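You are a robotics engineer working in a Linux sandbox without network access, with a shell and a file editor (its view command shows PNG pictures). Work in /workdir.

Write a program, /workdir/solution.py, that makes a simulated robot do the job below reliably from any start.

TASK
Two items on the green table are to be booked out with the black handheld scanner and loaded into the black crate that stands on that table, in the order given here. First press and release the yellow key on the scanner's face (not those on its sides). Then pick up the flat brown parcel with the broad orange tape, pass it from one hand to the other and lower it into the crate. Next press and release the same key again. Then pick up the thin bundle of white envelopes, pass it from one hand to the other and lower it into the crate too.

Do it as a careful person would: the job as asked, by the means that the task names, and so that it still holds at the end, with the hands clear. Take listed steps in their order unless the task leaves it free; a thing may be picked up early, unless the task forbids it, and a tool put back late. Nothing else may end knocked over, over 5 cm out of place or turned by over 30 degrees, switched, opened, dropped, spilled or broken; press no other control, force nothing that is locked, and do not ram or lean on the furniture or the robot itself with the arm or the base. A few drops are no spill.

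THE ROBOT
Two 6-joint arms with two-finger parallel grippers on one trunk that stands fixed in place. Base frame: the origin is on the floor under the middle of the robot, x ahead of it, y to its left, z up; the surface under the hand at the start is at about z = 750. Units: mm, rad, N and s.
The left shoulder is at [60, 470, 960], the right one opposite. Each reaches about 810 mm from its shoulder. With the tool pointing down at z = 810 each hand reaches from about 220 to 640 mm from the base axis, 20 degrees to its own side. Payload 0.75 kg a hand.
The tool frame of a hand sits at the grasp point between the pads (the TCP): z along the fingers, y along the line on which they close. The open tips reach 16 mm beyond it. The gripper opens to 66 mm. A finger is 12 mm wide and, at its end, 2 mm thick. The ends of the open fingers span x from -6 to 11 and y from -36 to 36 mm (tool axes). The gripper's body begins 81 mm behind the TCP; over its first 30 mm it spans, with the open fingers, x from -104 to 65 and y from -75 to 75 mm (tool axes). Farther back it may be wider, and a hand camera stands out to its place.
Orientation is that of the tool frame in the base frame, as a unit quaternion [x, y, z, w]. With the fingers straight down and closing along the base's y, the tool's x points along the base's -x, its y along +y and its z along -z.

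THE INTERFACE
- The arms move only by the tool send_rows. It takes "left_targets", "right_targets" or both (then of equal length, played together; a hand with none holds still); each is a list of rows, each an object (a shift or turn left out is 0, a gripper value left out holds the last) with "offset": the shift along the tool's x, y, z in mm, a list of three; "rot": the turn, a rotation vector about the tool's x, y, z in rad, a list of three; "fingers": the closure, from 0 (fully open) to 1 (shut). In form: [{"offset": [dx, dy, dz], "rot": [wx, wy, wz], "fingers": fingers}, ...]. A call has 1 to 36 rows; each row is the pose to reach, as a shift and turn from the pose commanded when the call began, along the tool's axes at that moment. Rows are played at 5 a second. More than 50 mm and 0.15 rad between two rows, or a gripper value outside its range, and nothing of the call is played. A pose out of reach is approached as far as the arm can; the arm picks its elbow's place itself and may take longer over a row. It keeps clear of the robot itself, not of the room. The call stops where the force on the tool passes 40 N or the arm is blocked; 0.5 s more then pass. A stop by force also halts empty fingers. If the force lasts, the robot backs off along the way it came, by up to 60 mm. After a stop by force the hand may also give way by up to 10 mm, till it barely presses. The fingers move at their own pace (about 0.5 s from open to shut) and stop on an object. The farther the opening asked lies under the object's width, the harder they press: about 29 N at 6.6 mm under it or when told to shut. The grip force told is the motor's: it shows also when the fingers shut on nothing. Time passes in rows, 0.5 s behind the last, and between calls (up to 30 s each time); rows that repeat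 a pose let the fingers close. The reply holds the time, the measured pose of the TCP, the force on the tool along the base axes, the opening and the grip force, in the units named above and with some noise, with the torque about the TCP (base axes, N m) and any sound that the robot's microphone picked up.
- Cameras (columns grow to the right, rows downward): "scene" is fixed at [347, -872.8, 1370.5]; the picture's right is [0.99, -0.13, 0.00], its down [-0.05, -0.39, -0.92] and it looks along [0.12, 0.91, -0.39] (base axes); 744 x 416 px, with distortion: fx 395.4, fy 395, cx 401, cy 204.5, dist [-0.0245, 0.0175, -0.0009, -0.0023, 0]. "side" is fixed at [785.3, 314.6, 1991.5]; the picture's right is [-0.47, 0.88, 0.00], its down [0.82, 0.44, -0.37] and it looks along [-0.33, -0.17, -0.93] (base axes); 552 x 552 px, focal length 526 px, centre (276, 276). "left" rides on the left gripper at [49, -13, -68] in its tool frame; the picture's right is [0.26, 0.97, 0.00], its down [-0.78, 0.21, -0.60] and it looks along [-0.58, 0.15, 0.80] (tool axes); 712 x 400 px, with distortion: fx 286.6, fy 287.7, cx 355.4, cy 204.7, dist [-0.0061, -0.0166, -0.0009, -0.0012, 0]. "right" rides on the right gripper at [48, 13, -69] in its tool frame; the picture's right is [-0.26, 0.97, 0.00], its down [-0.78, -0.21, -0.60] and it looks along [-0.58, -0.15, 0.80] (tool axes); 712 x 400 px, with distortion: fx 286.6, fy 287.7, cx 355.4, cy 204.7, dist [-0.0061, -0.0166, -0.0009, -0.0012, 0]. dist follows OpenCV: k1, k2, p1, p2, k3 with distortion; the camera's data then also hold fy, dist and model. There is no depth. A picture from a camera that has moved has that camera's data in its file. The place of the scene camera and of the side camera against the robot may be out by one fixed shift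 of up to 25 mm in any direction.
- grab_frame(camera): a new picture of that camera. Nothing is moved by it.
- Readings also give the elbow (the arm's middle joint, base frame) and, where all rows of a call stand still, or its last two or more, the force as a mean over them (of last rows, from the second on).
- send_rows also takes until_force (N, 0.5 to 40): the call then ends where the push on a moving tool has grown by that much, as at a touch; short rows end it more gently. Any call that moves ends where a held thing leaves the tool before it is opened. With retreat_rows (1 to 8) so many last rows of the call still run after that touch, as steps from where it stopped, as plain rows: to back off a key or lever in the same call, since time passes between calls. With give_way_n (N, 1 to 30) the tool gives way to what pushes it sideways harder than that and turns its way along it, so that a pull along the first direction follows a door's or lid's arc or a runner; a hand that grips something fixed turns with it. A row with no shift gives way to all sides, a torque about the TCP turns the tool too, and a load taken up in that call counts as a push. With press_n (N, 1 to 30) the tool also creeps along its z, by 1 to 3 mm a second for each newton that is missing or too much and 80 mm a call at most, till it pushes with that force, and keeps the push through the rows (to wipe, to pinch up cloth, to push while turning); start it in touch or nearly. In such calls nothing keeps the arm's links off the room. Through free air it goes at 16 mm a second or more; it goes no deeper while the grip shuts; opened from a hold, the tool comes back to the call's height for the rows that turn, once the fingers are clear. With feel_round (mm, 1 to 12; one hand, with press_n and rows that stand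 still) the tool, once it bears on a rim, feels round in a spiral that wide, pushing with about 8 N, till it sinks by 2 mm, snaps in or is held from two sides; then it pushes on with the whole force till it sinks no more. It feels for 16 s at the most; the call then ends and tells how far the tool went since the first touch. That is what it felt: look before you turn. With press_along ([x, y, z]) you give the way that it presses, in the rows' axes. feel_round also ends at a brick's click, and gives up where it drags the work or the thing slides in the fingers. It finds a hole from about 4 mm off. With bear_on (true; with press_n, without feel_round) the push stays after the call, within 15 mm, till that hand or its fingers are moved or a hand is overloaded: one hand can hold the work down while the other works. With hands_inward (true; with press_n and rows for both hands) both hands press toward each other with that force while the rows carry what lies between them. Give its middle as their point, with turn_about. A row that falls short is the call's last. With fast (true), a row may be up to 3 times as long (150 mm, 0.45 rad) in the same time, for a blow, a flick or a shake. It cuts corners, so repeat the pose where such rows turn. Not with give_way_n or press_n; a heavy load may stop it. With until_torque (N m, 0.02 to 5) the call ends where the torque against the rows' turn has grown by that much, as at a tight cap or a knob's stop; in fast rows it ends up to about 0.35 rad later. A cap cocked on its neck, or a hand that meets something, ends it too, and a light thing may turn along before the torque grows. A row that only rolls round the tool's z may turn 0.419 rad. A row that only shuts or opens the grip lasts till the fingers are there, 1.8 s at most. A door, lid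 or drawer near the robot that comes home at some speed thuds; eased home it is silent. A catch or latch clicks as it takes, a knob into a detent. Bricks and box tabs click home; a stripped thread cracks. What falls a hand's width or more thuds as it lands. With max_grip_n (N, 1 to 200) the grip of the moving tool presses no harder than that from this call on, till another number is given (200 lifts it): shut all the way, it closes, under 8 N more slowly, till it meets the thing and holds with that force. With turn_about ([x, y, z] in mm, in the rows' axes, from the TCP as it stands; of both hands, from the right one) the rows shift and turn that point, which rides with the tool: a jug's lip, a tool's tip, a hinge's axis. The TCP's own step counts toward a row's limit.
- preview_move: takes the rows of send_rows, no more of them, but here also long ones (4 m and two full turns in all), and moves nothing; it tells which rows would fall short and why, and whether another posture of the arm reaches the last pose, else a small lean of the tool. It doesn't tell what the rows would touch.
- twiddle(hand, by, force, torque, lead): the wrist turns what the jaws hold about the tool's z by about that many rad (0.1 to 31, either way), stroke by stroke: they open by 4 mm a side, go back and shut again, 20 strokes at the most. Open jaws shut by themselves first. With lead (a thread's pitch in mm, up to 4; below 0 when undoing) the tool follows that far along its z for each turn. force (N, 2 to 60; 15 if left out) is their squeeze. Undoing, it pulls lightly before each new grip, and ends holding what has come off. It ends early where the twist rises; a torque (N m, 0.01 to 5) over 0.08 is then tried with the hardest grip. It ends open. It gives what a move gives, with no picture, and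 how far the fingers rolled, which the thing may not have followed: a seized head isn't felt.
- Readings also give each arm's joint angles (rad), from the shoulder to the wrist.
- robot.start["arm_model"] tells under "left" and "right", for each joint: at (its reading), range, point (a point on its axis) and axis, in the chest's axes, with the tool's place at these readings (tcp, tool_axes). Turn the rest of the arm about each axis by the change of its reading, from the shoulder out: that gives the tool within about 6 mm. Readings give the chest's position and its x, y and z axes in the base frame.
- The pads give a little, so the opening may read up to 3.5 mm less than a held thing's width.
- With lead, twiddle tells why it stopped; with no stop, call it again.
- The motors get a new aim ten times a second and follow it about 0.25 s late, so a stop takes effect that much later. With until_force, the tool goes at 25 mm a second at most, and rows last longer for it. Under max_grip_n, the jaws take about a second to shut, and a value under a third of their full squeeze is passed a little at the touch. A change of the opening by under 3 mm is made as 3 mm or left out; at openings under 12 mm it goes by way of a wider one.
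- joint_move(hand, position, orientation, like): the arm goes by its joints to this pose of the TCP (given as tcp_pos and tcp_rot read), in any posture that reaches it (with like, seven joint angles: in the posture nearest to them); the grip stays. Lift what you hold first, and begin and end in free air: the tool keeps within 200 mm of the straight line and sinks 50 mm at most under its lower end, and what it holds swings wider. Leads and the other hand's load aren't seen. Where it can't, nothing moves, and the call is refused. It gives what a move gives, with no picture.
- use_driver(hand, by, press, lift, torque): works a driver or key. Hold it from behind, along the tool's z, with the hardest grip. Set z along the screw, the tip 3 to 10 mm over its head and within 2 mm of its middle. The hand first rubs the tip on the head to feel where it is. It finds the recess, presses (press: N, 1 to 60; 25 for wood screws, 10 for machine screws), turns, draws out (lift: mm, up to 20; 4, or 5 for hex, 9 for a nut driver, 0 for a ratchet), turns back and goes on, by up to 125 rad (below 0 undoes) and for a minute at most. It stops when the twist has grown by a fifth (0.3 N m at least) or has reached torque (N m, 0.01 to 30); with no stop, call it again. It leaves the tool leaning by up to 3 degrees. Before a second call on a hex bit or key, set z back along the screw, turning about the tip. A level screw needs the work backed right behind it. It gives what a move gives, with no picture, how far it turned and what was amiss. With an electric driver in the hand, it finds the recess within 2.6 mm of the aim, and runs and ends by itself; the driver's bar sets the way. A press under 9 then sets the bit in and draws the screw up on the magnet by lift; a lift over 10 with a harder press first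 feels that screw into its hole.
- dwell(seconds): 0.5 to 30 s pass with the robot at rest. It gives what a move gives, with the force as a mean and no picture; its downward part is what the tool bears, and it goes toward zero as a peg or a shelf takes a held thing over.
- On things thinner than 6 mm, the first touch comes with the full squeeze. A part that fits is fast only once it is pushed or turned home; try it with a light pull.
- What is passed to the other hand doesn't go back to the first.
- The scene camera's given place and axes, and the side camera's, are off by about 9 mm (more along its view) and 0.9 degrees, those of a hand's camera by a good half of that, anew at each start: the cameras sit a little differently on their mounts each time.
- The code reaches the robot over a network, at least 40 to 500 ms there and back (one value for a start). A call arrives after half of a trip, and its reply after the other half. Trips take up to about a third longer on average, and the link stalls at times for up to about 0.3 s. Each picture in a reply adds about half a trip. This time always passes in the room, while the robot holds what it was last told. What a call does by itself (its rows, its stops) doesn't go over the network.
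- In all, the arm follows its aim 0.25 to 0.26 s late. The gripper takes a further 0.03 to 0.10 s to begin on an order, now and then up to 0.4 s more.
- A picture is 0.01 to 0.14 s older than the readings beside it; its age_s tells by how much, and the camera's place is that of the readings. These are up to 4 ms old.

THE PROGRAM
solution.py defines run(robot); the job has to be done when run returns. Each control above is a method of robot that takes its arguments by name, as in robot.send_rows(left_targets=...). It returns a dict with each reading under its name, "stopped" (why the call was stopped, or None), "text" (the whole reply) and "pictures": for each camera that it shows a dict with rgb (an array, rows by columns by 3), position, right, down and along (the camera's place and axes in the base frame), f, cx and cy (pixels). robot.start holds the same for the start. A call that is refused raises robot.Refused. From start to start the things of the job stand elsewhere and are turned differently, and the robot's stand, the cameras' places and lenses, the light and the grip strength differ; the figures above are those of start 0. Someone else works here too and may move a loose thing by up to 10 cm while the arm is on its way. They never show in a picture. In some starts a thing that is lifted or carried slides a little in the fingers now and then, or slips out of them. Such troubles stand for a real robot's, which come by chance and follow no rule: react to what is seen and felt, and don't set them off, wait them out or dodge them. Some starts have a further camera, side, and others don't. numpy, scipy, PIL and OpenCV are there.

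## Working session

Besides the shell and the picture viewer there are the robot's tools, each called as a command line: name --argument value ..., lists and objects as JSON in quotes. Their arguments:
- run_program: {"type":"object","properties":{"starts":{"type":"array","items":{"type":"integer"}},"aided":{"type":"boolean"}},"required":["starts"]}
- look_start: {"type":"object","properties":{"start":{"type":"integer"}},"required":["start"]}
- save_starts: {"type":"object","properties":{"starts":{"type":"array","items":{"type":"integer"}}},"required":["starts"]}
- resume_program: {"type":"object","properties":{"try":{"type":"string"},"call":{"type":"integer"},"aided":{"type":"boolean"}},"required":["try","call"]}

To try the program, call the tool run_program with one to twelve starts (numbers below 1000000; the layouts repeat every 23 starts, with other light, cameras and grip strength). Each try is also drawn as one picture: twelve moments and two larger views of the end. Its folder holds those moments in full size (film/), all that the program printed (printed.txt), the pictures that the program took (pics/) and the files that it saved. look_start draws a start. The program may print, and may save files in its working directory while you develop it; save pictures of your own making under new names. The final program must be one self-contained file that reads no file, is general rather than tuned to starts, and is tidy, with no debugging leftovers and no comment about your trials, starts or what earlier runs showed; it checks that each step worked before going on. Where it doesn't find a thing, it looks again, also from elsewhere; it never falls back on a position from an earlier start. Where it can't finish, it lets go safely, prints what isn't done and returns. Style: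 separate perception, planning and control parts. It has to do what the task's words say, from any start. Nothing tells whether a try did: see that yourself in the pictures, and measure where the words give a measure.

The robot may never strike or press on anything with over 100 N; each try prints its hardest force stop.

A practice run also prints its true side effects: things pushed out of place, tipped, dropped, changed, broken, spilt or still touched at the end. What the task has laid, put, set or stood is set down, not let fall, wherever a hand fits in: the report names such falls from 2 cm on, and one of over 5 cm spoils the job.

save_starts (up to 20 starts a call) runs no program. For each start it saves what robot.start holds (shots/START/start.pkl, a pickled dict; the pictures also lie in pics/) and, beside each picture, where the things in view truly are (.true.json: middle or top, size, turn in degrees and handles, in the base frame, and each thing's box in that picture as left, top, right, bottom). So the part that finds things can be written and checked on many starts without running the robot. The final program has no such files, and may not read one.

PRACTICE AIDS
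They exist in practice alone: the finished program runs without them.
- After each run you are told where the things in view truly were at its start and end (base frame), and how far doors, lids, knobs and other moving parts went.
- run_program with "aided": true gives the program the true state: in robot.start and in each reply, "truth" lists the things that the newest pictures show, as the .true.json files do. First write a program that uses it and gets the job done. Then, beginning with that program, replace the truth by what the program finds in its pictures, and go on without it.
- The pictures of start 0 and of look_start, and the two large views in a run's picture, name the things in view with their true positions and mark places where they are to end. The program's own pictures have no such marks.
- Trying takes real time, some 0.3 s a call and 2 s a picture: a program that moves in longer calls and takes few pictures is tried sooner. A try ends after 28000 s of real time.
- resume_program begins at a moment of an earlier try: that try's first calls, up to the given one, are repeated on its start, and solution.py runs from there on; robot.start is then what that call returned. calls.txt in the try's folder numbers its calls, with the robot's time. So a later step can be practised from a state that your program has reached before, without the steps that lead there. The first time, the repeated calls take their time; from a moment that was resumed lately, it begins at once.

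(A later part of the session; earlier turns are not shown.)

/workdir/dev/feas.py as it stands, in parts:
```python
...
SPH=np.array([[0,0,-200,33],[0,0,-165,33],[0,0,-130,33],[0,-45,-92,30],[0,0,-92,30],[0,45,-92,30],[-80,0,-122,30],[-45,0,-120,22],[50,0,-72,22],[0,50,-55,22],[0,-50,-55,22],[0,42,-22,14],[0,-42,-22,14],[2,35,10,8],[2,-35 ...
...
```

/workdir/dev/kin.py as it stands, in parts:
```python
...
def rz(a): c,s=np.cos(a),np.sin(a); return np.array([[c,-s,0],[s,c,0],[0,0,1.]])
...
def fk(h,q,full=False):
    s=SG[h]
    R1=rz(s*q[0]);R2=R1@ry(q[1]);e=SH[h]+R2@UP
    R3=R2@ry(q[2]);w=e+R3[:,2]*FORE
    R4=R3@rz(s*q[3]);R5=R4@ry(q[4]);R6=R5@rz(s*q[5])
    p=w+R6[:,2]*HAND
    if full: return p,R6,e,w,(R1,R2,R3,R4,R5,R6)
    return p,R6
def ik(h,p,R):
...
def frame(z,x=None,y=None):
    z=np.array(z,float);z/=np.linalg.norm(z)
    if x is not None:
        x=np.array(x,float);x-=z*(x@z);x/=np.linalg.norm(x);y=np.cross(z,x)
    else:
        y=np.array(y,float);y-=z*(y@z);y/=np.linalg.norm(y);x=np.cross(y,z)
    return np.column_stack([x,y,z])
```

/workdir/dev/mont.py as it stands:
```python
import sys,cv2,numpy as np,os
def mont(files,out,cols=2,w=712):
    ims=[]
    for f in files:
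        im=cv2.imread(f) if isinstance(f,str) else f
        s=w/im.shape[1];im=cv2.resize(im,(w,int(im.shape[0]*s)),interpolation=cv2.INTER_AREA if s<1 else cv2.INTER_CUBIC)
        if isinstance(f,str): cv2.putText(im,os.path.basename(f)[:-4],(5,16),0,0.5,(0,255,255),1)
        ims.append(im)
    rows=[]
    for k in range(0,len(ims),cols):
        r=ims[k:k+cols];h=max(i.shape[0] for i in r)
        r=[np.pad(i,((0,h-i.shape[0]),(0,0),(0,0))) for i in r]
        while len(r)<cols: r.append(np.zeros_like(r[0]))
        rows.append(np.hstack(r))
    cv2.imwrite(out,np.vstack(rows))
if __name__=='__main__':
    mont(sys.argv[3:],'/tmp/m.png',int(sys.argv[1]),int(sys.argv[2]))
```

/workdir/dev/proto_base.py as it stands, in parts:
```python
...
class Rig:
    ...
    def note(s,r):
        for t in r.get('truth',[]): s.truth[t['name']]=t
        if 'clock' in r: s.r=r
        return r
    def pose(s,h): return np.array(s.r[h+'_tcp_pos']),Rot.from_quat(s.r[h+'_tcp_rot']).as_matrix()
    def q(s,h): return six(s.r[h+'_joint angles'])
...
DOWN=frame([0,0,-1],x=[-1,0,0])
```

run_program --starts '[6]' --aided true

```text
start 6: the program crashed; ended at 56 s after 41 calls; force stops 0; side effects: parcel orange is still touched; picture: runs/005_start6/film.png
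truly, at the start (base frame, mm): front scan key middle [460.0, -139.0, 770.0], slid to -0.0 (shut 0.0, open 1.0); orange-taped parcel middle [380.0, -350.0, 890.0], turned -90.0 degrees; upper black crate middle [489.0, 271.0, 901.0], turned 13.0 degrees; bundle of envelopes middle [666.0, -120.0, 848.0], turned 0.0 degrees; small upright parcel middle [380.0, -350.0, 812.0], turned -90.0 degrees; big parcel middle [658.0, -388.0, 988.0], turned -66.0 degrees
truly, at the end (base frame, mm): front scan key middle [460.0, -139.0, 770.0], slid to -0.0 (shut 0.0, open 1.0); orange-taped parcel middle [376.0, 7.0, 1192.0], turned -90.0 degrees; upper black crate middle [489.0, 271.0, 901.0], turned 13.0 degrees; bundle of envelopes middle [666.0, -120.0, 848.0], turned 0.0 degrees; big parcel middle [621.0, -417.0, 987.0], turned -39.0 degrees; small upright parcel middle [380.0, -348.0, 812.0], turned -90.0 degrees; left scan key middle [423.0, -68.0, 760.0], slid to -0.0 (shut 0.0, open 1.0); handheld scanner middle [460.0, -80.0, 760.0], turned 0.0 degrees
truly, parts that move: front scan key slides from 0 (shut) to 1 (open) mm: -0 at the start, -0 to -0 on the way, -0 at the end; left scan key slides from 0 (shut) to 1 (open) mm: -0 at the start, -0 to -0 on the way, -0 at the end
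3  2.11 -0.6 ] r p=[384.3, -505.7, 1078.2] F=[14.6, -9.0, -5.3] w=65.9 g=0.1 
21.4 lin r p=[380.1, -503.0, 982.9] F=[3.4, -2.3, 6.2] w=65.9 g=0.0 
23.8 lin r p=[378.2, -501.6, 889.3] F=[-8.5, 8.6, 7.2] w=65.9 g=0.1 
26.6 lin r p=[380.6, -428.1, 878.6] F=[11.3, -7.1, -11.8] w=65.9 g=0.0 
28.7 grip r p=[383.2, -426.9, 887.8] F=[7.0, -5.0, 3.3] w=31.5 g=33.1 
   truth orange-taped parcel [381.0, -347.0, 894.0] -90.0 8 [865.0, 923.0]
30.9 lin r p=[379.1, -424.4, 918.7] F=[10.9, -6.2, -12.9] w=30.9 g=33.1 
   truth orange-taped parcel [377.0, -343.0, 922.0] -90.0 6 [896.0, 949.0]
35.2 lin r p=[379.1, -424.5, 1177.1] F=[-0.1, 0.3, -9.7] w=30.9 g=32.7 
39.2 lin r p=[372.6, -74.0, 1180.8] F=[-12.8, -10.2, -4.7] w=30.9 g=33.2 
   truth orange-taped parcel [374.0, 7.0, 1192.0] -90.0 6 [1166.0, 1219.0]
42.6 jm[ 0.14 -0.12  1.74  1.58  1.43 -0.05] l p=[379.5, 224.8, 1247.5] F=[2.4, 1.5, 6.4] w=65.9 g=0.1 
   truth orange-taped parcel [374.0, 7.0, 1193.0] -90.0 6 [1167.0, 1220.0]
45.0 lin l p=[373.9, 151.1, 1195.5] F=[2.7, 0.5, 6.0] w=65.9 g=0.1 
47.5 lin l p=[374.7, 85.5, 1186.3] F=[-11.5, 9.1, -4.4] w=65.9 g=0.1 
49.7 grip l p=[375.7, 84.5, 1186.7] F=[-12.2, 10.0, -0.9] w=30.9 g=33.1 
   truth orange-taped parcel [375.0, 8.0, 1192.0] -90.0 5 [1168.0, 1216.0]
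51.8 grip r p=[374.8, -72.1, 1183.1] F=[-5.3, -4.7, -2.0] w=65.9 g=0.1 
53.7 lin r p=[385.8, -189.7, 1174.4] F=[15.7, 5.4, 1.3] w=65.9 g=0.3 
   truth orange-taped parcel [376.0, 7.0, 1192.0] -90.0 4 [1168.0, 1216.0]
Traceback (most recent call last):
  File "solution.py", line 113, in run
    g.jm('left',[430,250,1300],frame([0.7,0,-0.7],x=[0,1,0]));g.look('left','over');g.tell(PAR)
    ~~~~^^^^^^^^^^^^^^^^^^^^^^^^^^^^^^^^^^^^^^^^^^^^^^^^^^^^^
  File "solution.py", line 62, in jm
    s.note(s.robot.joint_move(hand=h,position=list(map(float,p)),orientation=Rot.from_matrix(R).as_quat().tolist(),like=seven(q)));s.say(tag+str(q.round(2)),h)
           ~~~~~~~~~~~~~~~~~~^^^^^^^^^^^^^^^^^^^^^^^^^^^^^^^^^^^^^^^^^^^^^^^^^^^^^^^^^^^^^^^^^^^^^^^^^^^^^^^^^^^^^^^^^^^^^^^^^^^^
Refused: it found no way there; nothing moved
```

```bash
cd /workdir/runs/005_start6; head -14 printed.txt; ls pics/*.png | tr '\n' ' '; cat > /workdir/dev/showlog.py <<'EOF'
import sys,pickle,cv2
from mont import mont
L=pickle.load(open(sys.argv[1]+'/log.pkl','rb'))
cols=int(sys.argv[2]);w=int(sys.argv[3]);sel=sys.argv[4:]
ims=[]
for i,e in enumerate(L):
    if not sel or e[0] in sel or str(i) in sel:
        im=e[2]['rgb'][:,:,::-1].copy();cv2.putText(im,f'{i} {e[0]} {e[1]}',(5,20),0,0.7,(0,255,255),2);ims.append(im)
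mont(ims,'/tmp/m.png',cols,w)
EOF
cd /workdir/dev; python3 showlog.py ../runs/005_start6 4 480
```

```text
2.1 jm[0.69 0.62 0.78 0.   1.74 0.69] r p=[459.0, -142.2, 1013.4] F=[-20.7, -19.0, -8.6] w=65.9 g=0.1 
3.8 grip r p=[460.4, -140.1, 1013.2] F=[6.9, 5.1, 5.5] w=0.0 g=23.5 
6.5 lin r p=[461.1, -137.7, 875.6] F=[4.6, 3.0, 5.9] w=0.0 g=23.4 
8.7 lin r p=[459.5, -138.0, 810.1] F=[3.6, 3.5, 6.2] w=0.0 g=23.7 
11.1 press r p=[457.9, -139.2, 798.8] F=[-5.3, -4.4, -3.2] w=0.0 g=23.3 {'stopped': "stopped in row 4 (right hand): the force on the tool changed by as much as was asked; the commanded pose now lies on the row's line, as far along as the tool got", 'stopped in row 4 (right hand)': "the force on the tool changed by as much as was asked; the commanded pose now lies on the row's line, as far along as the tool got"}
12.9 release r p=[455.0, -141.5, 805.5] F=[-2.2, -1.7, -9.4] w=0.0 g=24.1 
16.0 lin r p=[455.6, -140.9, 1098.5] F=[-9.0, -6.0, -3.2] w=65.9 g=0.1 
18.8 jm[-0.63  0.26  1.82  1.23  2.11 -0.6 ] r p=[384.3, -505.7, 1078.2] F=[14.6, -9.0, -5.3] w=65.9 g=0.1 
21.4 lin r p=[380.1, -503.0, 982.9] F=[3.4, -2.3, 6.2] w=65.9 g=0.0 
23.8 lin r p=[378.2, -501.6, 889.3] F=[-8.5, 8.6, 7.2] w=65.9 g=0.1 
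26.6 lin r p=[380.6, -428.1, 878.6] F=[11.3, -7.1, -11.8] w=65.9 g=0.0 
28.7 grip r p=[383.2, -426.9, 887.8] F=[7.0, -5.0, 3.3] w=31.5 g=33.1 
   truth orange-taped parcel [381.0, -347.0, 894.0] -90.0 8 [865.0, 923.0]
30.9 lin r p=[379.1, -424.4, 918.7] F=[10.9, -6.2, -12.9] w=30.9 g=33.1 
pics/000_left.png pics/000_right.png pics/000_scene.png pics/000_side.png pics/003_right.png pics/006_right.png pics/008_right.png pics/010_right.png pics/013_right.png pics/017_right.png pics/019_right.png pics/022_right.png pics/024_right.png pics/026_right.png pics/029_right.png pics/030_scene.png pics/034_scene.png pics/036_left.png pics/039_left.png pics/041_left.png pics/043_left.png pics/047_right.png pics/048_scene.png 
```

View /tmp/m.png

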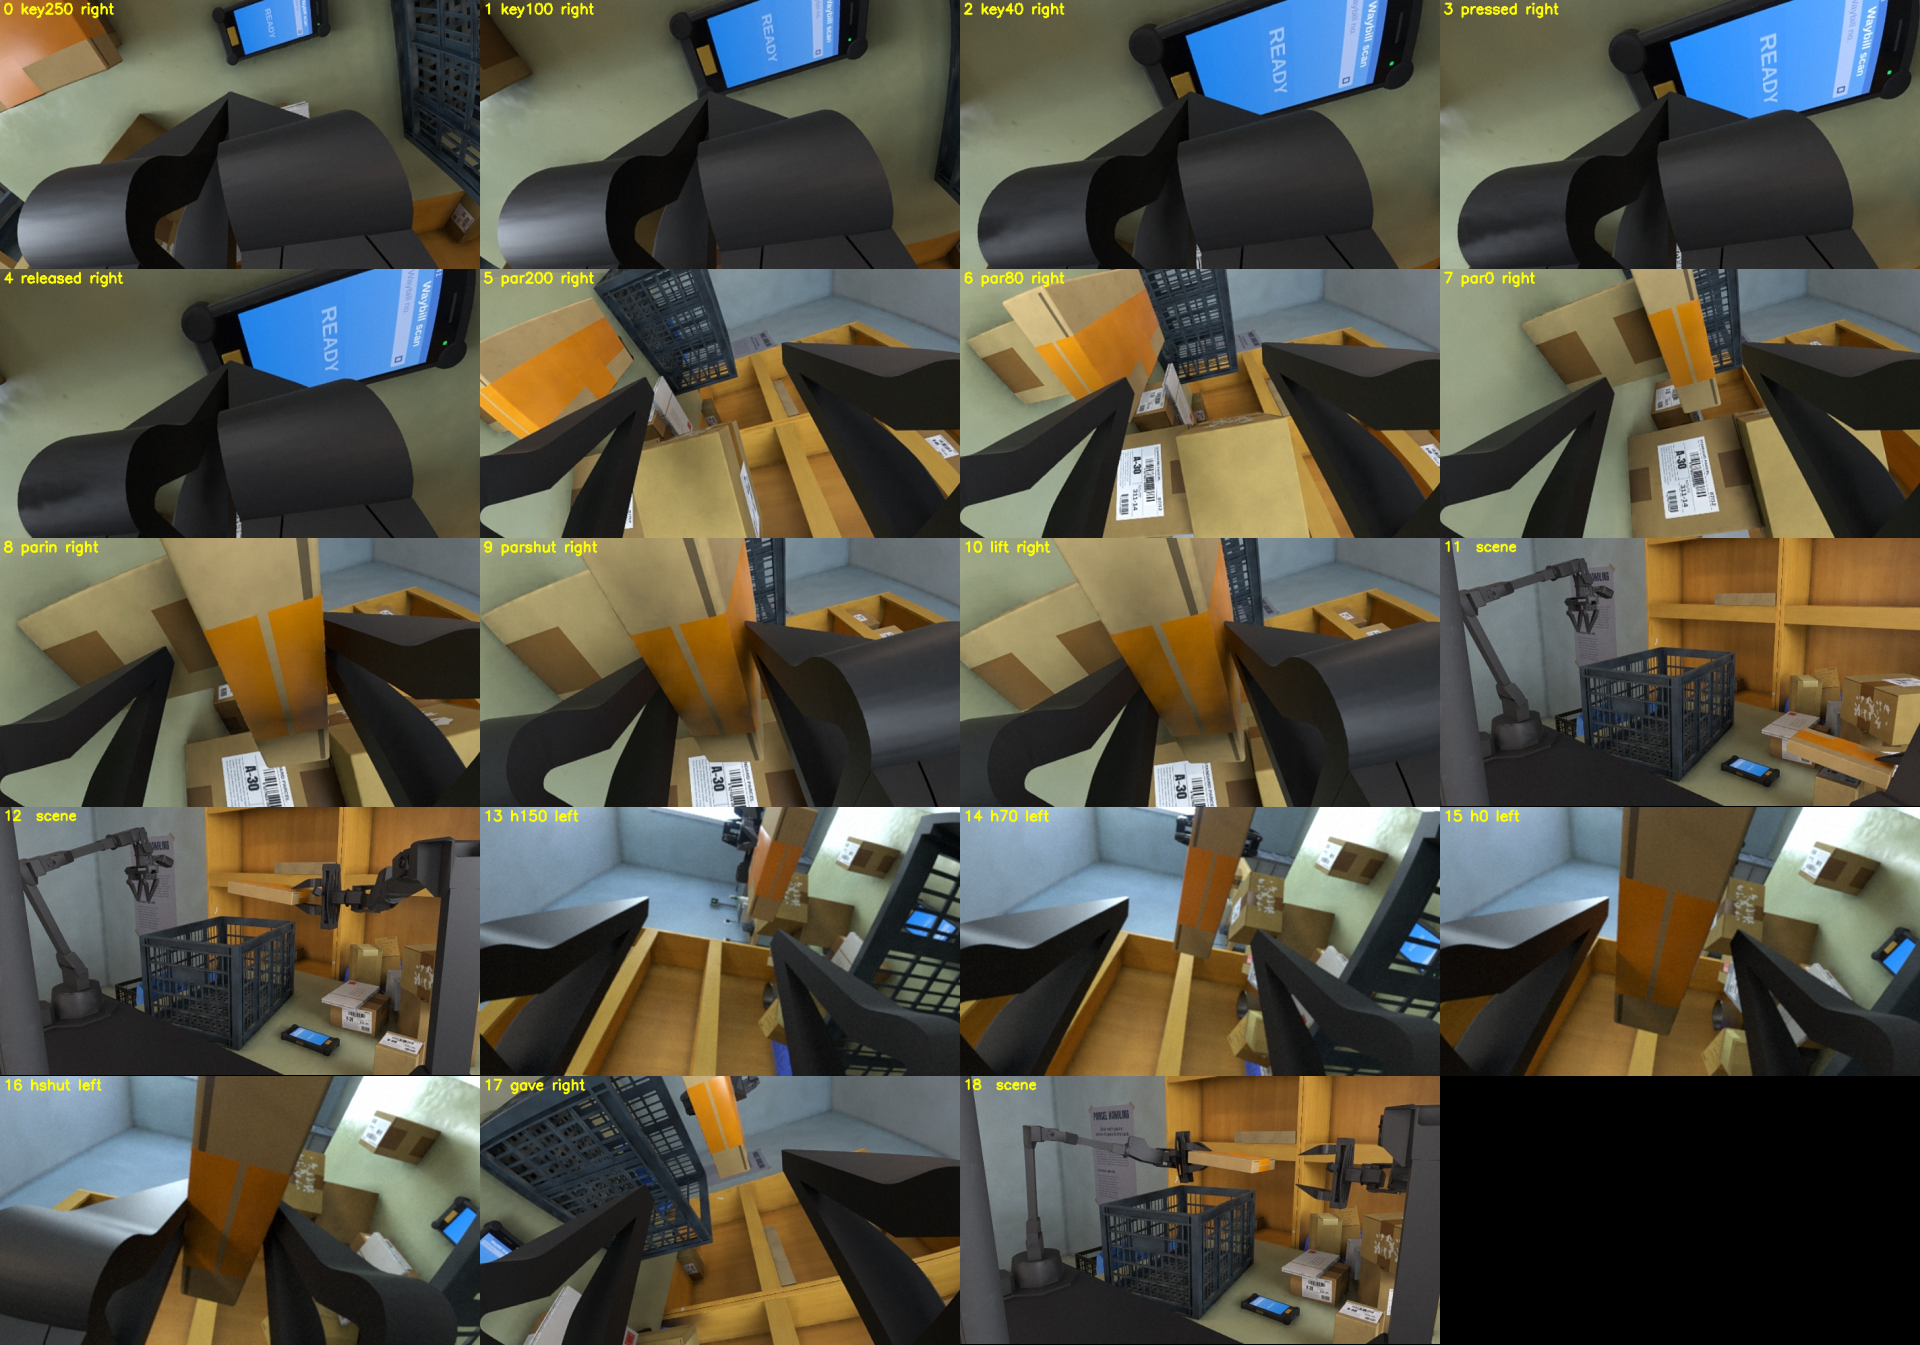

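```bash
cd /workdir/runs/005_start6; python3 -c "
import pickle
L=pickle.load(open('log.pkl','rb'))
for e in L:
    print(e[0],e[3]['clock'],[(t['centre'],t['yaw']) for t in e[4] if t['name']=='big parcel'])
"; ls film; python3 /workdir/dev/mont.py 4 480 film/*.png
```

```text
key250 3.8 [([658.0, -388.0, 988.0], -66.0)]
key100 6.5 [([658.0, -388.0, 988.0], -66.0)]
key40 8.7 [([658.0, -388.0, 988.0], -66.0)]
pressed 11.1 [([658.0, -388.0, 988.0], -66.0)]
released 12.9 [([658.0, -388.0, 988.0], -66.0)]
par200 18.8 [([621.0, -417.0, 987.0], -39.0)]
par80 21.4 [([621.0, -417.0, 987.0], -39.0)]
par0 23.8 [([621.0, -417.0, 987.0], -39.0)]
parin 26.6 [([621.0, -417.0, 987.0], -39.0)]
parshut 28.7 [([621.0, -417.0, 987.0], -39.0)]
lift 30.9 [([621.0, -417.0, 987.0], -39.0)]
 30.9 [([621.0, -417.0, 987.0], -39.0)]
 39.2 []
h150 42.6 []
h70 45.0 []
h0 47.5 []
hshut 49.7 []
gave 53.7 [([621.0, -417.0, 987.0], -39.0)]
 53.7 [([621.0, -417.0, 987.0], -39.0)]
00_0s.png
01_7s.png
02_12s.png
03_19s.png
04_24s.png
05_29s.png
06_39s.png
07_40s.png
08_45s.png
09_50s.png
10_55s.png
11_56s.png
```

View /tmp/m.png

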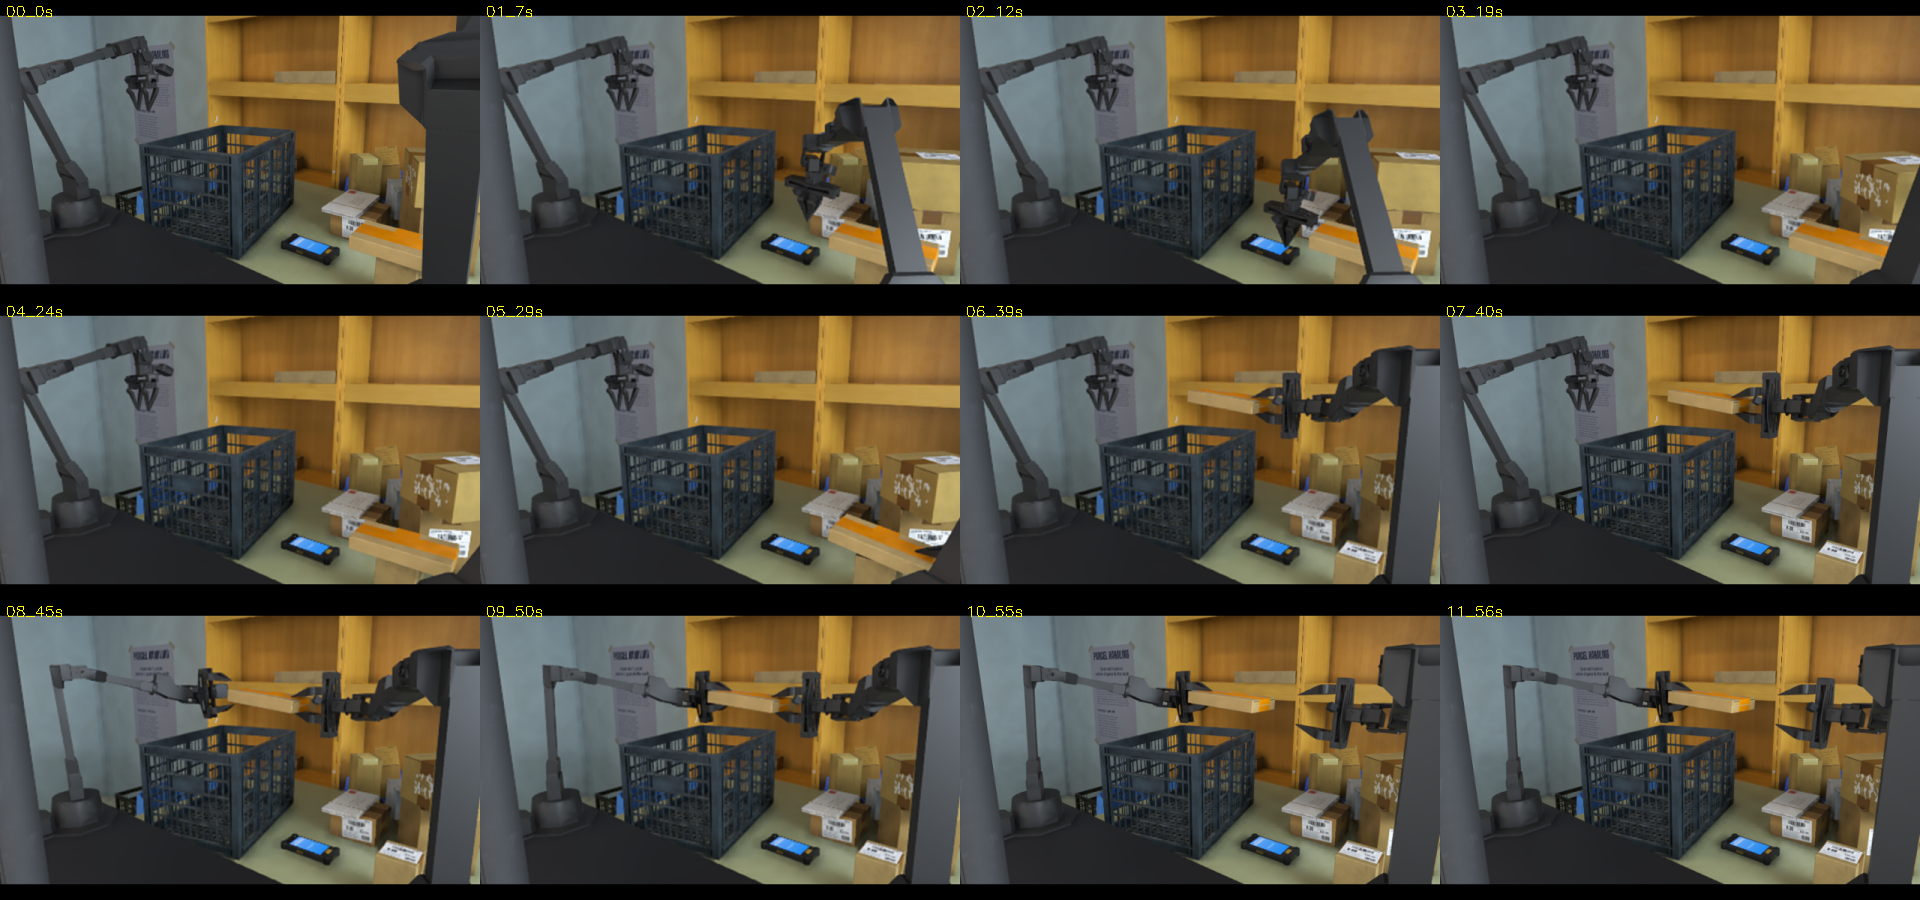

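```bash
cd /workdir/dev; python3 -c "
from feas import *
qa=ik('right',np.array([455.6,-140.9,1098.5]),frame([0,0,-1],x=[-1,0,0]))[0];qb=np.array([-0.63,0.26,1.82,1.23,2.11,-0.6])
for s in np.linspace(0,1,11):
    p,R=fk('right',qa+(qb-qa)*s);pts=(p+SPH[:,:3]@R.T-[658,-388,988])@rz(np.radians(-66));a=np.abs(pts)-[100,95,60]
    d=np.linalg.norm(np.maximum(a,0),axis=1)+np.minimum(a.max(1),0)-SPH[:,3];print(round(s,1),p.round(),d.min().round())
"
cat > p2.py <<'EOF'
def run(robot):
    g=Rig(robot);h='right';data=[]
    st={}
    def rec(tag):
        qm=g.q(h);qc=min(ik(h,st['p'],st['R']),key=lambda q:np.abs(q-qm).sum());p,R=g.pose(h)
        print(f"{g.r['clock']:5.1f} {tag:8s} cmd",st['p'].round(),'err',(p-st['p']).round(1),'dq',((qm-qc)*1000).round().astype(int),'F',g.r[h+'_wrist_force'],g.r[h+'_ft_torque'])
    def jm(p,R):
        g.say=lambda *a:None;g.jm(h,p,R);st['p']=np.array(p,float);st['R']=R;rec('jm')
    def go(d,step=25,hold=0):
        d=np.array(d,float);o=st['R'].T@d;n=int(max(1,np.ceil(np.linalg.norm(d)/step)))
        rows=[{'offset':(o*k/n).tolist()} for k in range(1,n+1)];rows+=[rows[-1]]*hold
        g.note(robot.send_rows(right_targets=rows));st['p']=st['p']+d;rec('go%d'%step)
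    def wait(t): g.note(robot.dwell(seconds=t));rec('dwell')
    jm([380,-300,1150],DOWN);jm([440,-140,1100],DOWN);go([0,0,-200]);wait(1);wait(3)
    for k in range(3): go([0,0,-10],5)
    for k in range(5): go([0,0,8],4)
    for k in range(5): go([0,0,-8],4)
    for k in range(4): go([0,3,0],3)
    for k in range(4): go([0,-3,0],3)
    for k in range(4): go([3,0,0],3)
    for k in range(4): go([-3,0,0],3)
    go([0,0,300]);go([-120,-300,0])
    RR=frame([0,1,0],y=[0,0,1])
    jm([340,-520,1200],RR);go([40,0,-200]);wait(2);go([0,0,-50]);go([0,70,0],15);wait(2);go([0,-70,0],15);go([0,0,20],10);go([0,0,-20],10)
EOF
cat kin.py proto_base.py p2.py > ../solution.py
```

```text
Traceback (most recent call last):
  File "<string>", line 3, in <module>
    qa=ik('right',np.array([455.6,-140.9,1098.5]),frame([0,0,-1],x=[-1,0,0]))[0];qb=np.array([-0.63,0.26,1.82,1.23,2.11,-0.6])
       ~~~~~~~~~~~~~~~~~~~~~~~~~~~~~~~~~~~~~~~~~~~~~~~~~~~~~~~~~~~~~~~~~~~~~~^^^
IndexError: list index out of range
```

run_program --starts '[6]'

```text
start 6: the program crashed; ended at 2 s after 1 calls; force stops 0; side effects: none; picture: runs/006_start6/film.png
truly, at the start (base frame, mm): front scan key middle [460.0, -139.0, 770.0], slid to -0.0 (shut 0.0, open 1.0); orange-taped parcel middle [380.0, -350.0, 890.0], turned -90.0 degrees; upper black crate middle [489.0, 271.0, 901.0], turned 13.0 degrees; bundle of envelopes middle [666.0, -120.0, 848.0], turned 0.0 degrees; small upright parcel middle [380.0, -350.0, 812.0], turned -90.0 degrees; big parcel middle [658.0, -388.0, 988.0], turned -66.0 degrees
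truly, at the end (base frame, mm): front scan key middle [460.0, -139.0, 770.0], slid to -0.0 (shut 0.0, open 1.0); orange-taped parcel middle [380.0, -350.0, 890.0], turned -90.0 degrees; upper black crate middle [489.0, 271.0, 901.0], turned 13.0 degrees; bundle of envelopes middle [666.0, -120.0, 848.0], turned 0.0 degrees; big parcel middle [658.0, -388.0, 988.0], turned -66.0 degrees; small upright parcel middle [380.0, -350.0, 812.0], turned -90.0 degrees; square parcel middle [646.0, -374.0, 839.0], turned -60.0 degrees
truly, parts that move: front scan key slides from 0 (shut) to 1 (open) mm: -0 at the start, -0 to -0 on the way, -0 at the end
  1.5 jm       cmd [ 380. -300. 1150.] err [-1.7 -3.1 -4.2] dq [-5 -1 17  2  5 -6] F [-13.4, -8.9, -11.4] [-0.26, 0.3, 0.01]
Traceback (most recent call last):
  File "solution.py", line 94, in run
    jm([380,-300,1150],DOWN);jm([440,-140,1100],DOWN);go([0,0,-200]);wait(1);wait(3)
                             ~~^^^^^^^^^^^^^^^^^^^^^^
  File "solution.py", line 88, in jm
    g.say=lambda *a:None;g.jm(h,p,R);st['p']=np.array(p,float);st['R']=R;rec('jm')
                         ~~~~^^^^^^^
  File "solution.py", line 61, in jm
    qs=ik(h,np.array(p,float),R);q=min(qs,key=lambda q:np.abs(q-s.q(h)).sum())
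                                   ~~~^^^^^^^^^^^^^^^^^^^^^^^^^^^^^^^^^^^^^^^^
ValueError: min() iterable argument is empty
```

```bash
cd /workdir/dev; python3 -c "
from feas import *
qa=ik('right',np.array([455.6,-140.9,1075.5]),frame([0,0,-1],x=[-1,0,0]))[0];qb=np.array([-0.63,0.26,1.82,1.23,2.11,-0.6])
for s in np.linspace(0,1,11):
    p,R=fk('right',qa+(qb-qa)*s);pts=(p+SPH[:,:3]@R.T-[658,-388,988])@rz(np.radians(-66));a=np.abs(pts)-[100,95,60]
    d=np.linalg.norm(np.maximum(a,0),axis=1)+np.minimum(a.max(1),0)-SPH[:,3];print(round(s,1),p.round(),d.min().round())
"
sed -i 's/jm(\[440,-140,1100\],DOWN);go(\[0,0,-200\])/jm([400,-200,1100],DOWN);go([50,60,-100]);go([0,0,-140])/; s/go(\[0,0,300\]);go(\[-120,-300,0\])/go([0,0,120]);go([-150,-200,170])/; s/jm(\[340,-520,1200\],RR);go(\[40,0,-200\])/jm([320,-450,1200],RR);go([60,-70,-200])/' p2.py; cat kin.py proto_base.py p2.py > ../solution.py
```

```text
0.0 [ 456. -141. 1076.] 160.0
0.1 [ 468. -187. 1063.] 106.0
0.2 [ 473. -234. 1053.] 57.0
0.3 [ 471. -278. 1048.] 28.0
0.4 [ 464. -319. 1045.] 32.0
0.5 [ 453. -356. 1047.] 20.0
0.6 [ 440. -390. 1051.] 13.0
0.7 [ 426. -421. 1058.] 30.0
0.8 [ 411. -450. 1067.] 65.0
0.9 [ 396. -477. 1078.] 108.0
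1.0 [ 381. -504. 1088.] 160.0
```

run_program --starts '[6]' --aided true

```text
start 6: the program ran to its end; ended at 73 s after 46 calls; force stops 0; side effects: none; picture: runs/007_start6/film.png
truly, at the start (base frame, mm): front scan key middle [460.0, -139.0, 770.0], slid to -0.0 (shut 0.0, open 1.0); orange-taped parcel middle [380.0, -350.0, 890.0], turned -90.0 degrees; upper black crate middle [489.0, 271.0, 901.0], turned 13.0 degrees; bundle of envelopes middle [666.0, -120.0, 848.0], turned 0.0 degrees; small upright parcel middle [380.0, -350.0, 812.0], turned -90.0 degrees; big parcel middle [658.0, -388.0, 988.0], turned -66.0 degrees
truly, at the end (base frame, mm): front scan key middle [460.0, -139.0, 770.0], slid to -0.0 (shut 0.0, open 1.0); orange-taped parcel middle [381.0, -337.0, 890.0], turned -91.0 degrees; upper black crate middle [489.0, 271.0, 901.0], turned 13.0 degrees; bundle of envelopes middle [666.0, -120.0, 848.0], turned 0.0 degrees; small upright parcel middle [380.0, -350.0, 812.0], turned -90.0 degrees; big parcel middle [658.0, -388.0, 988.0], turned -66.0 degrees; square parcel middle [646.0, -374.0, 839.0], turned -60.0 degrees
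truly, parts that move: front scan key slides from 0 (shut) to 1 (open) mm: -0 at the start, -0 to -0 on the way, -0 at the end; left scan key slides from 0 (shut) to 1 (open) mm: -0 at the start, -0 to -0 on the way, -0 at the end
      cmd [ 450. -140.  830.] err [ -3.7  -0.9 -14.5] dq [ 3 32 -5  2  4  0] F [12.3, 12.0, -1.0] [-0.25, 0.24, -0.02]
 40.4 go3      cmd [ 453. -140.  830.] err [ -5.6  -2.4 -14.6] dq [ 4 23 10  2 -2  0] F [-0.7, 1.1, -2.0] [0.03, -0.09, -0.07]
 41.5 go3      cmd [ 456. -140.  830.] err [ -6.5  -3.  -13.1] dq [ 3 16 19  2 -6  0] F [-13.0, -9.5, -2.7] [0.24, -0.32, -0.01]
 42.6 go3      cmd [ 459. -140.  830.] err [-5.  -1.7 -8.6] dq [ 4  8 16  2 -6  0] F [-18.1, -12.6, -0.5] [0.24, -0.3, -0.02]
 43.7 go3      cmd [ 462. -140.  830.] err [-5.3 -1.6 -6.9] dq [ 4  2 19  2 -7  1] F [-18.1, -14.1, 1.1] [0.24, -0.34, -0.03]
 44.9 go3      cmd [ 459. -140.  830.] err [-1.8 -2.5 -6.6] dq [-2 12  2  2  1 -3] F [0.6, 0.0, 3.0] [-0.22, 0.25, -0.02]
 46.0 go3      cmd [ 456. -140.  830.] err [-0.8 -2.9 -9.3] dq [-4 20 -2  2  3 -7] F [9.9, 6.5, 2.3] [-0.27, 0.27, 0.03]
 47.2 go3      cmd [ 453. -140.  830.] err [ -1.5  -3.7 -13.3] dq [-3 26 -2  2  3 -7] F [12.7, 10.3, -0.3] [-0.28, 0.27, 0.09]
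 48.3 go3      cmd [ 450. -140.  830.] err [ -2.2  -4.6 -17. ] dq [-4 34 -2  2  2 -9] F [14.4, 10.8, -0.4] [-0.28, 0.28, 0.06]
 50.3 go25     cmd [ 450. -140.  950.] err [ -3.2  -3.6 -28.8] dq [-2 44 22  2 -6 -6] F [-0.9, -0.8, -8.4] [0.23, -0.24, 0.03]
 53.8 go25     cmd [ 300. -340. 1120.] err [ 3.5  4.2 -6.9] dq [ 5 25  0  3 -5  3] F [11.7, 7.1, 7.3] [0.3, -0.24, -0.04]
 56.5 jm       cmd [ 320. -450. 1200.] err [ 0.4  0.8 -1.6] dq [  5   0  -5 -14  -4   5] F [3.1, 1.2, 5.2] [-0.28, 0.15, -0.37]
 59.3 go25     cmd [ 380. -520. 1000.] err [-2.8  3.3 -0.4] dq [ 3 -5 15 -2  2  8] F [-10.9, 8.8, 3.1] [0.4, 0.01, 0.17]
 62.2 dwell    cmd [ 380. -520. 1000.] err [-2.4  2.6 -1.1] dq [ 3 -1 12 -4  0  6] F [-9.3, 7.4, 4.0] [0.31, 0.0, 0.12]
 63.6 go25     cmd [ 380. -520.  950.] err [-1.4  1.4  0.2] dq [ 3 -2  4 -2  1  9] F [-4.8, 5.1, 5.1] [0.38, -0.01, 0.13]
 65.5 go15     cmd [ 380. -450.  950.] err [-0.6 -2.  -9. ] dq [ -5  34  -8 -11   3  11] F [12.0, -9.5, -9.3] [0.25, 0.12, 0.34]
 68.4 dwell    cmd [ 380. -450.  950.] err [-1.1 -1.2 -8.8] dq [-3 30 -4 -9  1 11] F [9.5, -7.7, -8.8] [0.17, 0.09, 0.29]
 70.3 go15     cmd [ 380. -520.  950.] err [-0.9  3.4 -3.3] dq [  5   2  12  -2 -11  -2] F [-9.4, 9.6, 4.5] [-0.29, -0.09, -0.32]
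 71.6 go10     cmd [ 380. -520.  970.] err [ -1.3   2.2 -14.4] dq [  3  40   9  -7 -10   0] F [-2.8, 2.1, -9.6] [-0.46, 0.03, -0.13]
 73.0 go10     cmd [ 380. -520.  950.] err [-1.7  2.2 -0.4] dq [ 3  0  7 -2  3 10] F [-10.3, 8.1, 5.5] [0.4, -0.04, 0.06]
```

```bash
cd /workdir/runs; cat $(ls -d 0*|tail -1)/printed.txt | head -32
```

```text
  1.5 jm       cmd [ 380. -300. 1150.] err [-1.7 -3.1 -4.2] dq [-5 -1 17  2  5 -6] F [-13.4, -8.9, -11.4] [-0.26, 0.3, 0.01]
  2.9 jm       cmd [ 400. -200. 1100.] err [-1.1 -3.8 -5.1] dq [-6  0 19  2  3 -8] F [-15.9, -12.8, -10.5] [-0.29, 0.25, -0.01]
  5.0 go25     cmd [ 450. -140. 1000.] err [-1.5 -4.7 -6.2] dq [-6  2 19  2  4 -7] F [-19.3, -16.0, -6.6] [-0.27, 0.29, 0.04]
  7.2 go25     cmd [ 450. -140.  860.] err [ 0.7 -2.2 -0.4] dq [-4  2 -1  0  6 -7] F [4.9, 2.8, 4.8] [-0.29, 0.2, 0.07]
  9.1 dwell    cmd [ 450. -140.  860.] err [ 0.5 -2.1 -1.4] dq [-4  2  1  0  4 -7] F [3.2, 1.9, 5.9] [-0.32, 0.24, 0.04]
 13.1 dwell    cmd [ 450. -140.  860.] err [-0.4 -1.9 -2.9] dq [-2  3  2  2  2 -7] F [0.2, -0.6, 4.5] [-0.24, 0.2, 0.07]
 14.4 go5      cmd [ 450. -140.  850.] err [ 0.2 -1.8 -1.1] dq [-2  3 -1  2  5 -7] F [4.8, 4.4, 5.4] [-0.31, 0.27, 0.04]
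 15.7 go5      cmd [ 450. -140.  840.] err [ 0.4 -1.6 -1.2] dq [-2  4 -4  2  7 -7] F [4.2, 1.8, 4.7] [-0.32, 0.23, 0.06]
 17.0 go5      cmd [ 450. -140.  830.] err [ 0.7 -1.2 -1.8] dq [-2  6 -5  2  4 -6] F [4.4, 2.7, 5.2] [-0.35, 0.24, 0.11]
 18.3 go4      cmd [ 450. -140.  838.] err [ -1.5  -2.8 -10.6] dq [-2 17  5  2 -5 -7] F [0.4, -1.5, -0.7] [0.13, -0.35, 0.03]
 19.6 go4      cmd [ 450. -140.  846.] err [ -4.5  -4.9 -18.7] dq [-2 31 13  2 -4 -6] F [-4.5, -5.0, -4.6] [0.18, -0.3, 0.07]
 21.0 go4      cmd [ 450. -140.  854.] err [ -5.4  -5.9 -24.1] dq [-2 40 12  2 -5 -6] F [-4.9, -5.4, -6.3] [0.25, -0.34, 0.03]
 22.3 go4      cmd [ 450. -140.  862.] err [ -6.8  -6.5 -28.9] dq [-2 48 17  2 -6 -6] F [-1.8, -1.7, -9.6] [0.24, -0.35, 0.07]
 23.7 go4      cmd [ 450. -140.  870.] err [ -6.4  -5.9 -28.6] dq [-2 48 17  2 -5 -6] F [-2.8, -1.2, -9.1] [0.22, -0.34, 0.03]
 25.0 go4      cmd [ 450. -140.  862.] err [ -4.1  -4.2 -20.2] dq [-2 38  4  2  3 -6] F [8.5, 6.4, -2.0] [-0.29, 0.27, 0.02]
 26.3 go4      cmd [ 450. -140.  854.] err [ -3.   -3.1 -13.9] dq [-2 26  3  2  4 -6] F [13.7, 10.0, 0.1] [-0.25, 0.25, 0.07]
 27.6 go4      cmd [ 450. -140.  846.] err [-1.7 -2.1 -8. ] dq [-2 15  2  2  3 -6] F [8.0, 6.5, 3.9] [-0.29, 0.26, 0.05]
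 28.9 go4      cmd [ 450. -140.  838.] err [-0.9 -1.4 -2.6] dq [-2  3  3  2  2 -6] F [5.5, 2.9, 5.3] [-0.29, 0.25, 0.07]
 30.2 go4      cmd [ 450. -140.  830.] err [ 0.1 -0.7 -1.7] dq [-2  6 -3  2  4 -6] F [4.0, 3.4, 5.3] [-0.25, 0.29, 0.02]
 31.4 go3      cmd [ 450. -137.  830.] err [-0.9 -3.4 -4.2] dq [-4  3 10  2 -1 -9] F [-5.1, -5.9, 3.8] [-0.05, 0.03, 0.07]
 32.5 go3      cmd [ 450. -134.  830.] err [-2.2 -4.7 -6.8] dq [-4  5 16  2 -5 -9] F [-16.9, -15.7, 2.0] [0.2, -0.32, 0.06]
 33.6 go3      cmd [ 450. -131.  830.] err [-2.1 -4.9 -7. ] dq [-6  5 16  2 -6 -9] F [-16.4, -15.1, 1.1] [0.2, -0.31, 0.03]
 34.8 go3      cmd [ 450. -128.  830.] err [-1.7 -4.9 -6.9] dq [ -6   5  17   2  -7 -10] F [-17.3, -15.2, 1.0] [0.23, -0.35, 0.05]
 36.0 go3      cmd [ 450. -131.  830.] err [-1.6 -1.7 -6.9] dq [ 0 12  2  2 -1 -6] F [-3.0, -1.9, 1.6] [0.01, -0.1, 0.0]
 37.1 go3      cmd [ 450. -134.  830.] err [-2.4 -0.5 -8.6] dq [ 3 19 -3  2  3 -1] F [8.0, 7.8, 2.7] [-0.28, 0.3, -0.02]
 38.2 go3      cmd [ 450. -137.  830.] err [ -3.7  -1.2 -12.5] dq [ 2 25 -1  2  2  0] F [10.7, 9.5, 0.8] [-0.28, 0.29, -0.01]
 39.3 go3      cmd [ 450. -140.  830.] err [ -3.7  -0.9 -14.5] dq [ 3 32 -5  2  4  0] F [12.3, 12.0, -1.0] [-0.25, 0.24, -0.02]
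 40.4 go3      cmd [ 453. -140.  830.] err [ -5.6  -2.4 -14.6] dq [ 4 23 10  2 -2  0] F [-0.7, 1.1, -2.0] [0.03, -0.09, -0.07]
 41.5 go3      cmd [ 456. -140.  830.] err [ -6.5  -3.  -13.1] dq [ 3 16 19  2 -6  0] F [-13.0, -9.5, -2.7] [0.24, -0.32, -0.01]
 42.6 go3      cmd [ 459. -140.  830.] err [-5.  -1.7 -8.6] dq [ 4  8 16  2 -6  0] F [-18.1, -12.6, -0.5] [0.24, -0.3, -0.02]
 43.7 go3      cmd [ 462. -140.  830.] err [-5.3 -1.6 -6.9] dq [ 4  2 19  2 -7  1] F [-18.1, -14.1, 1.1] [0.24, -0.34, -0.03]
 44.9 go3      cmd [ 459. -140.  830.] err [-1.8 -2.5 -6.6] dq [-2 12  2  2  1 -3] F [0.6, 0.0, 3.0] [-0.22, 0.25, -0.02]
```

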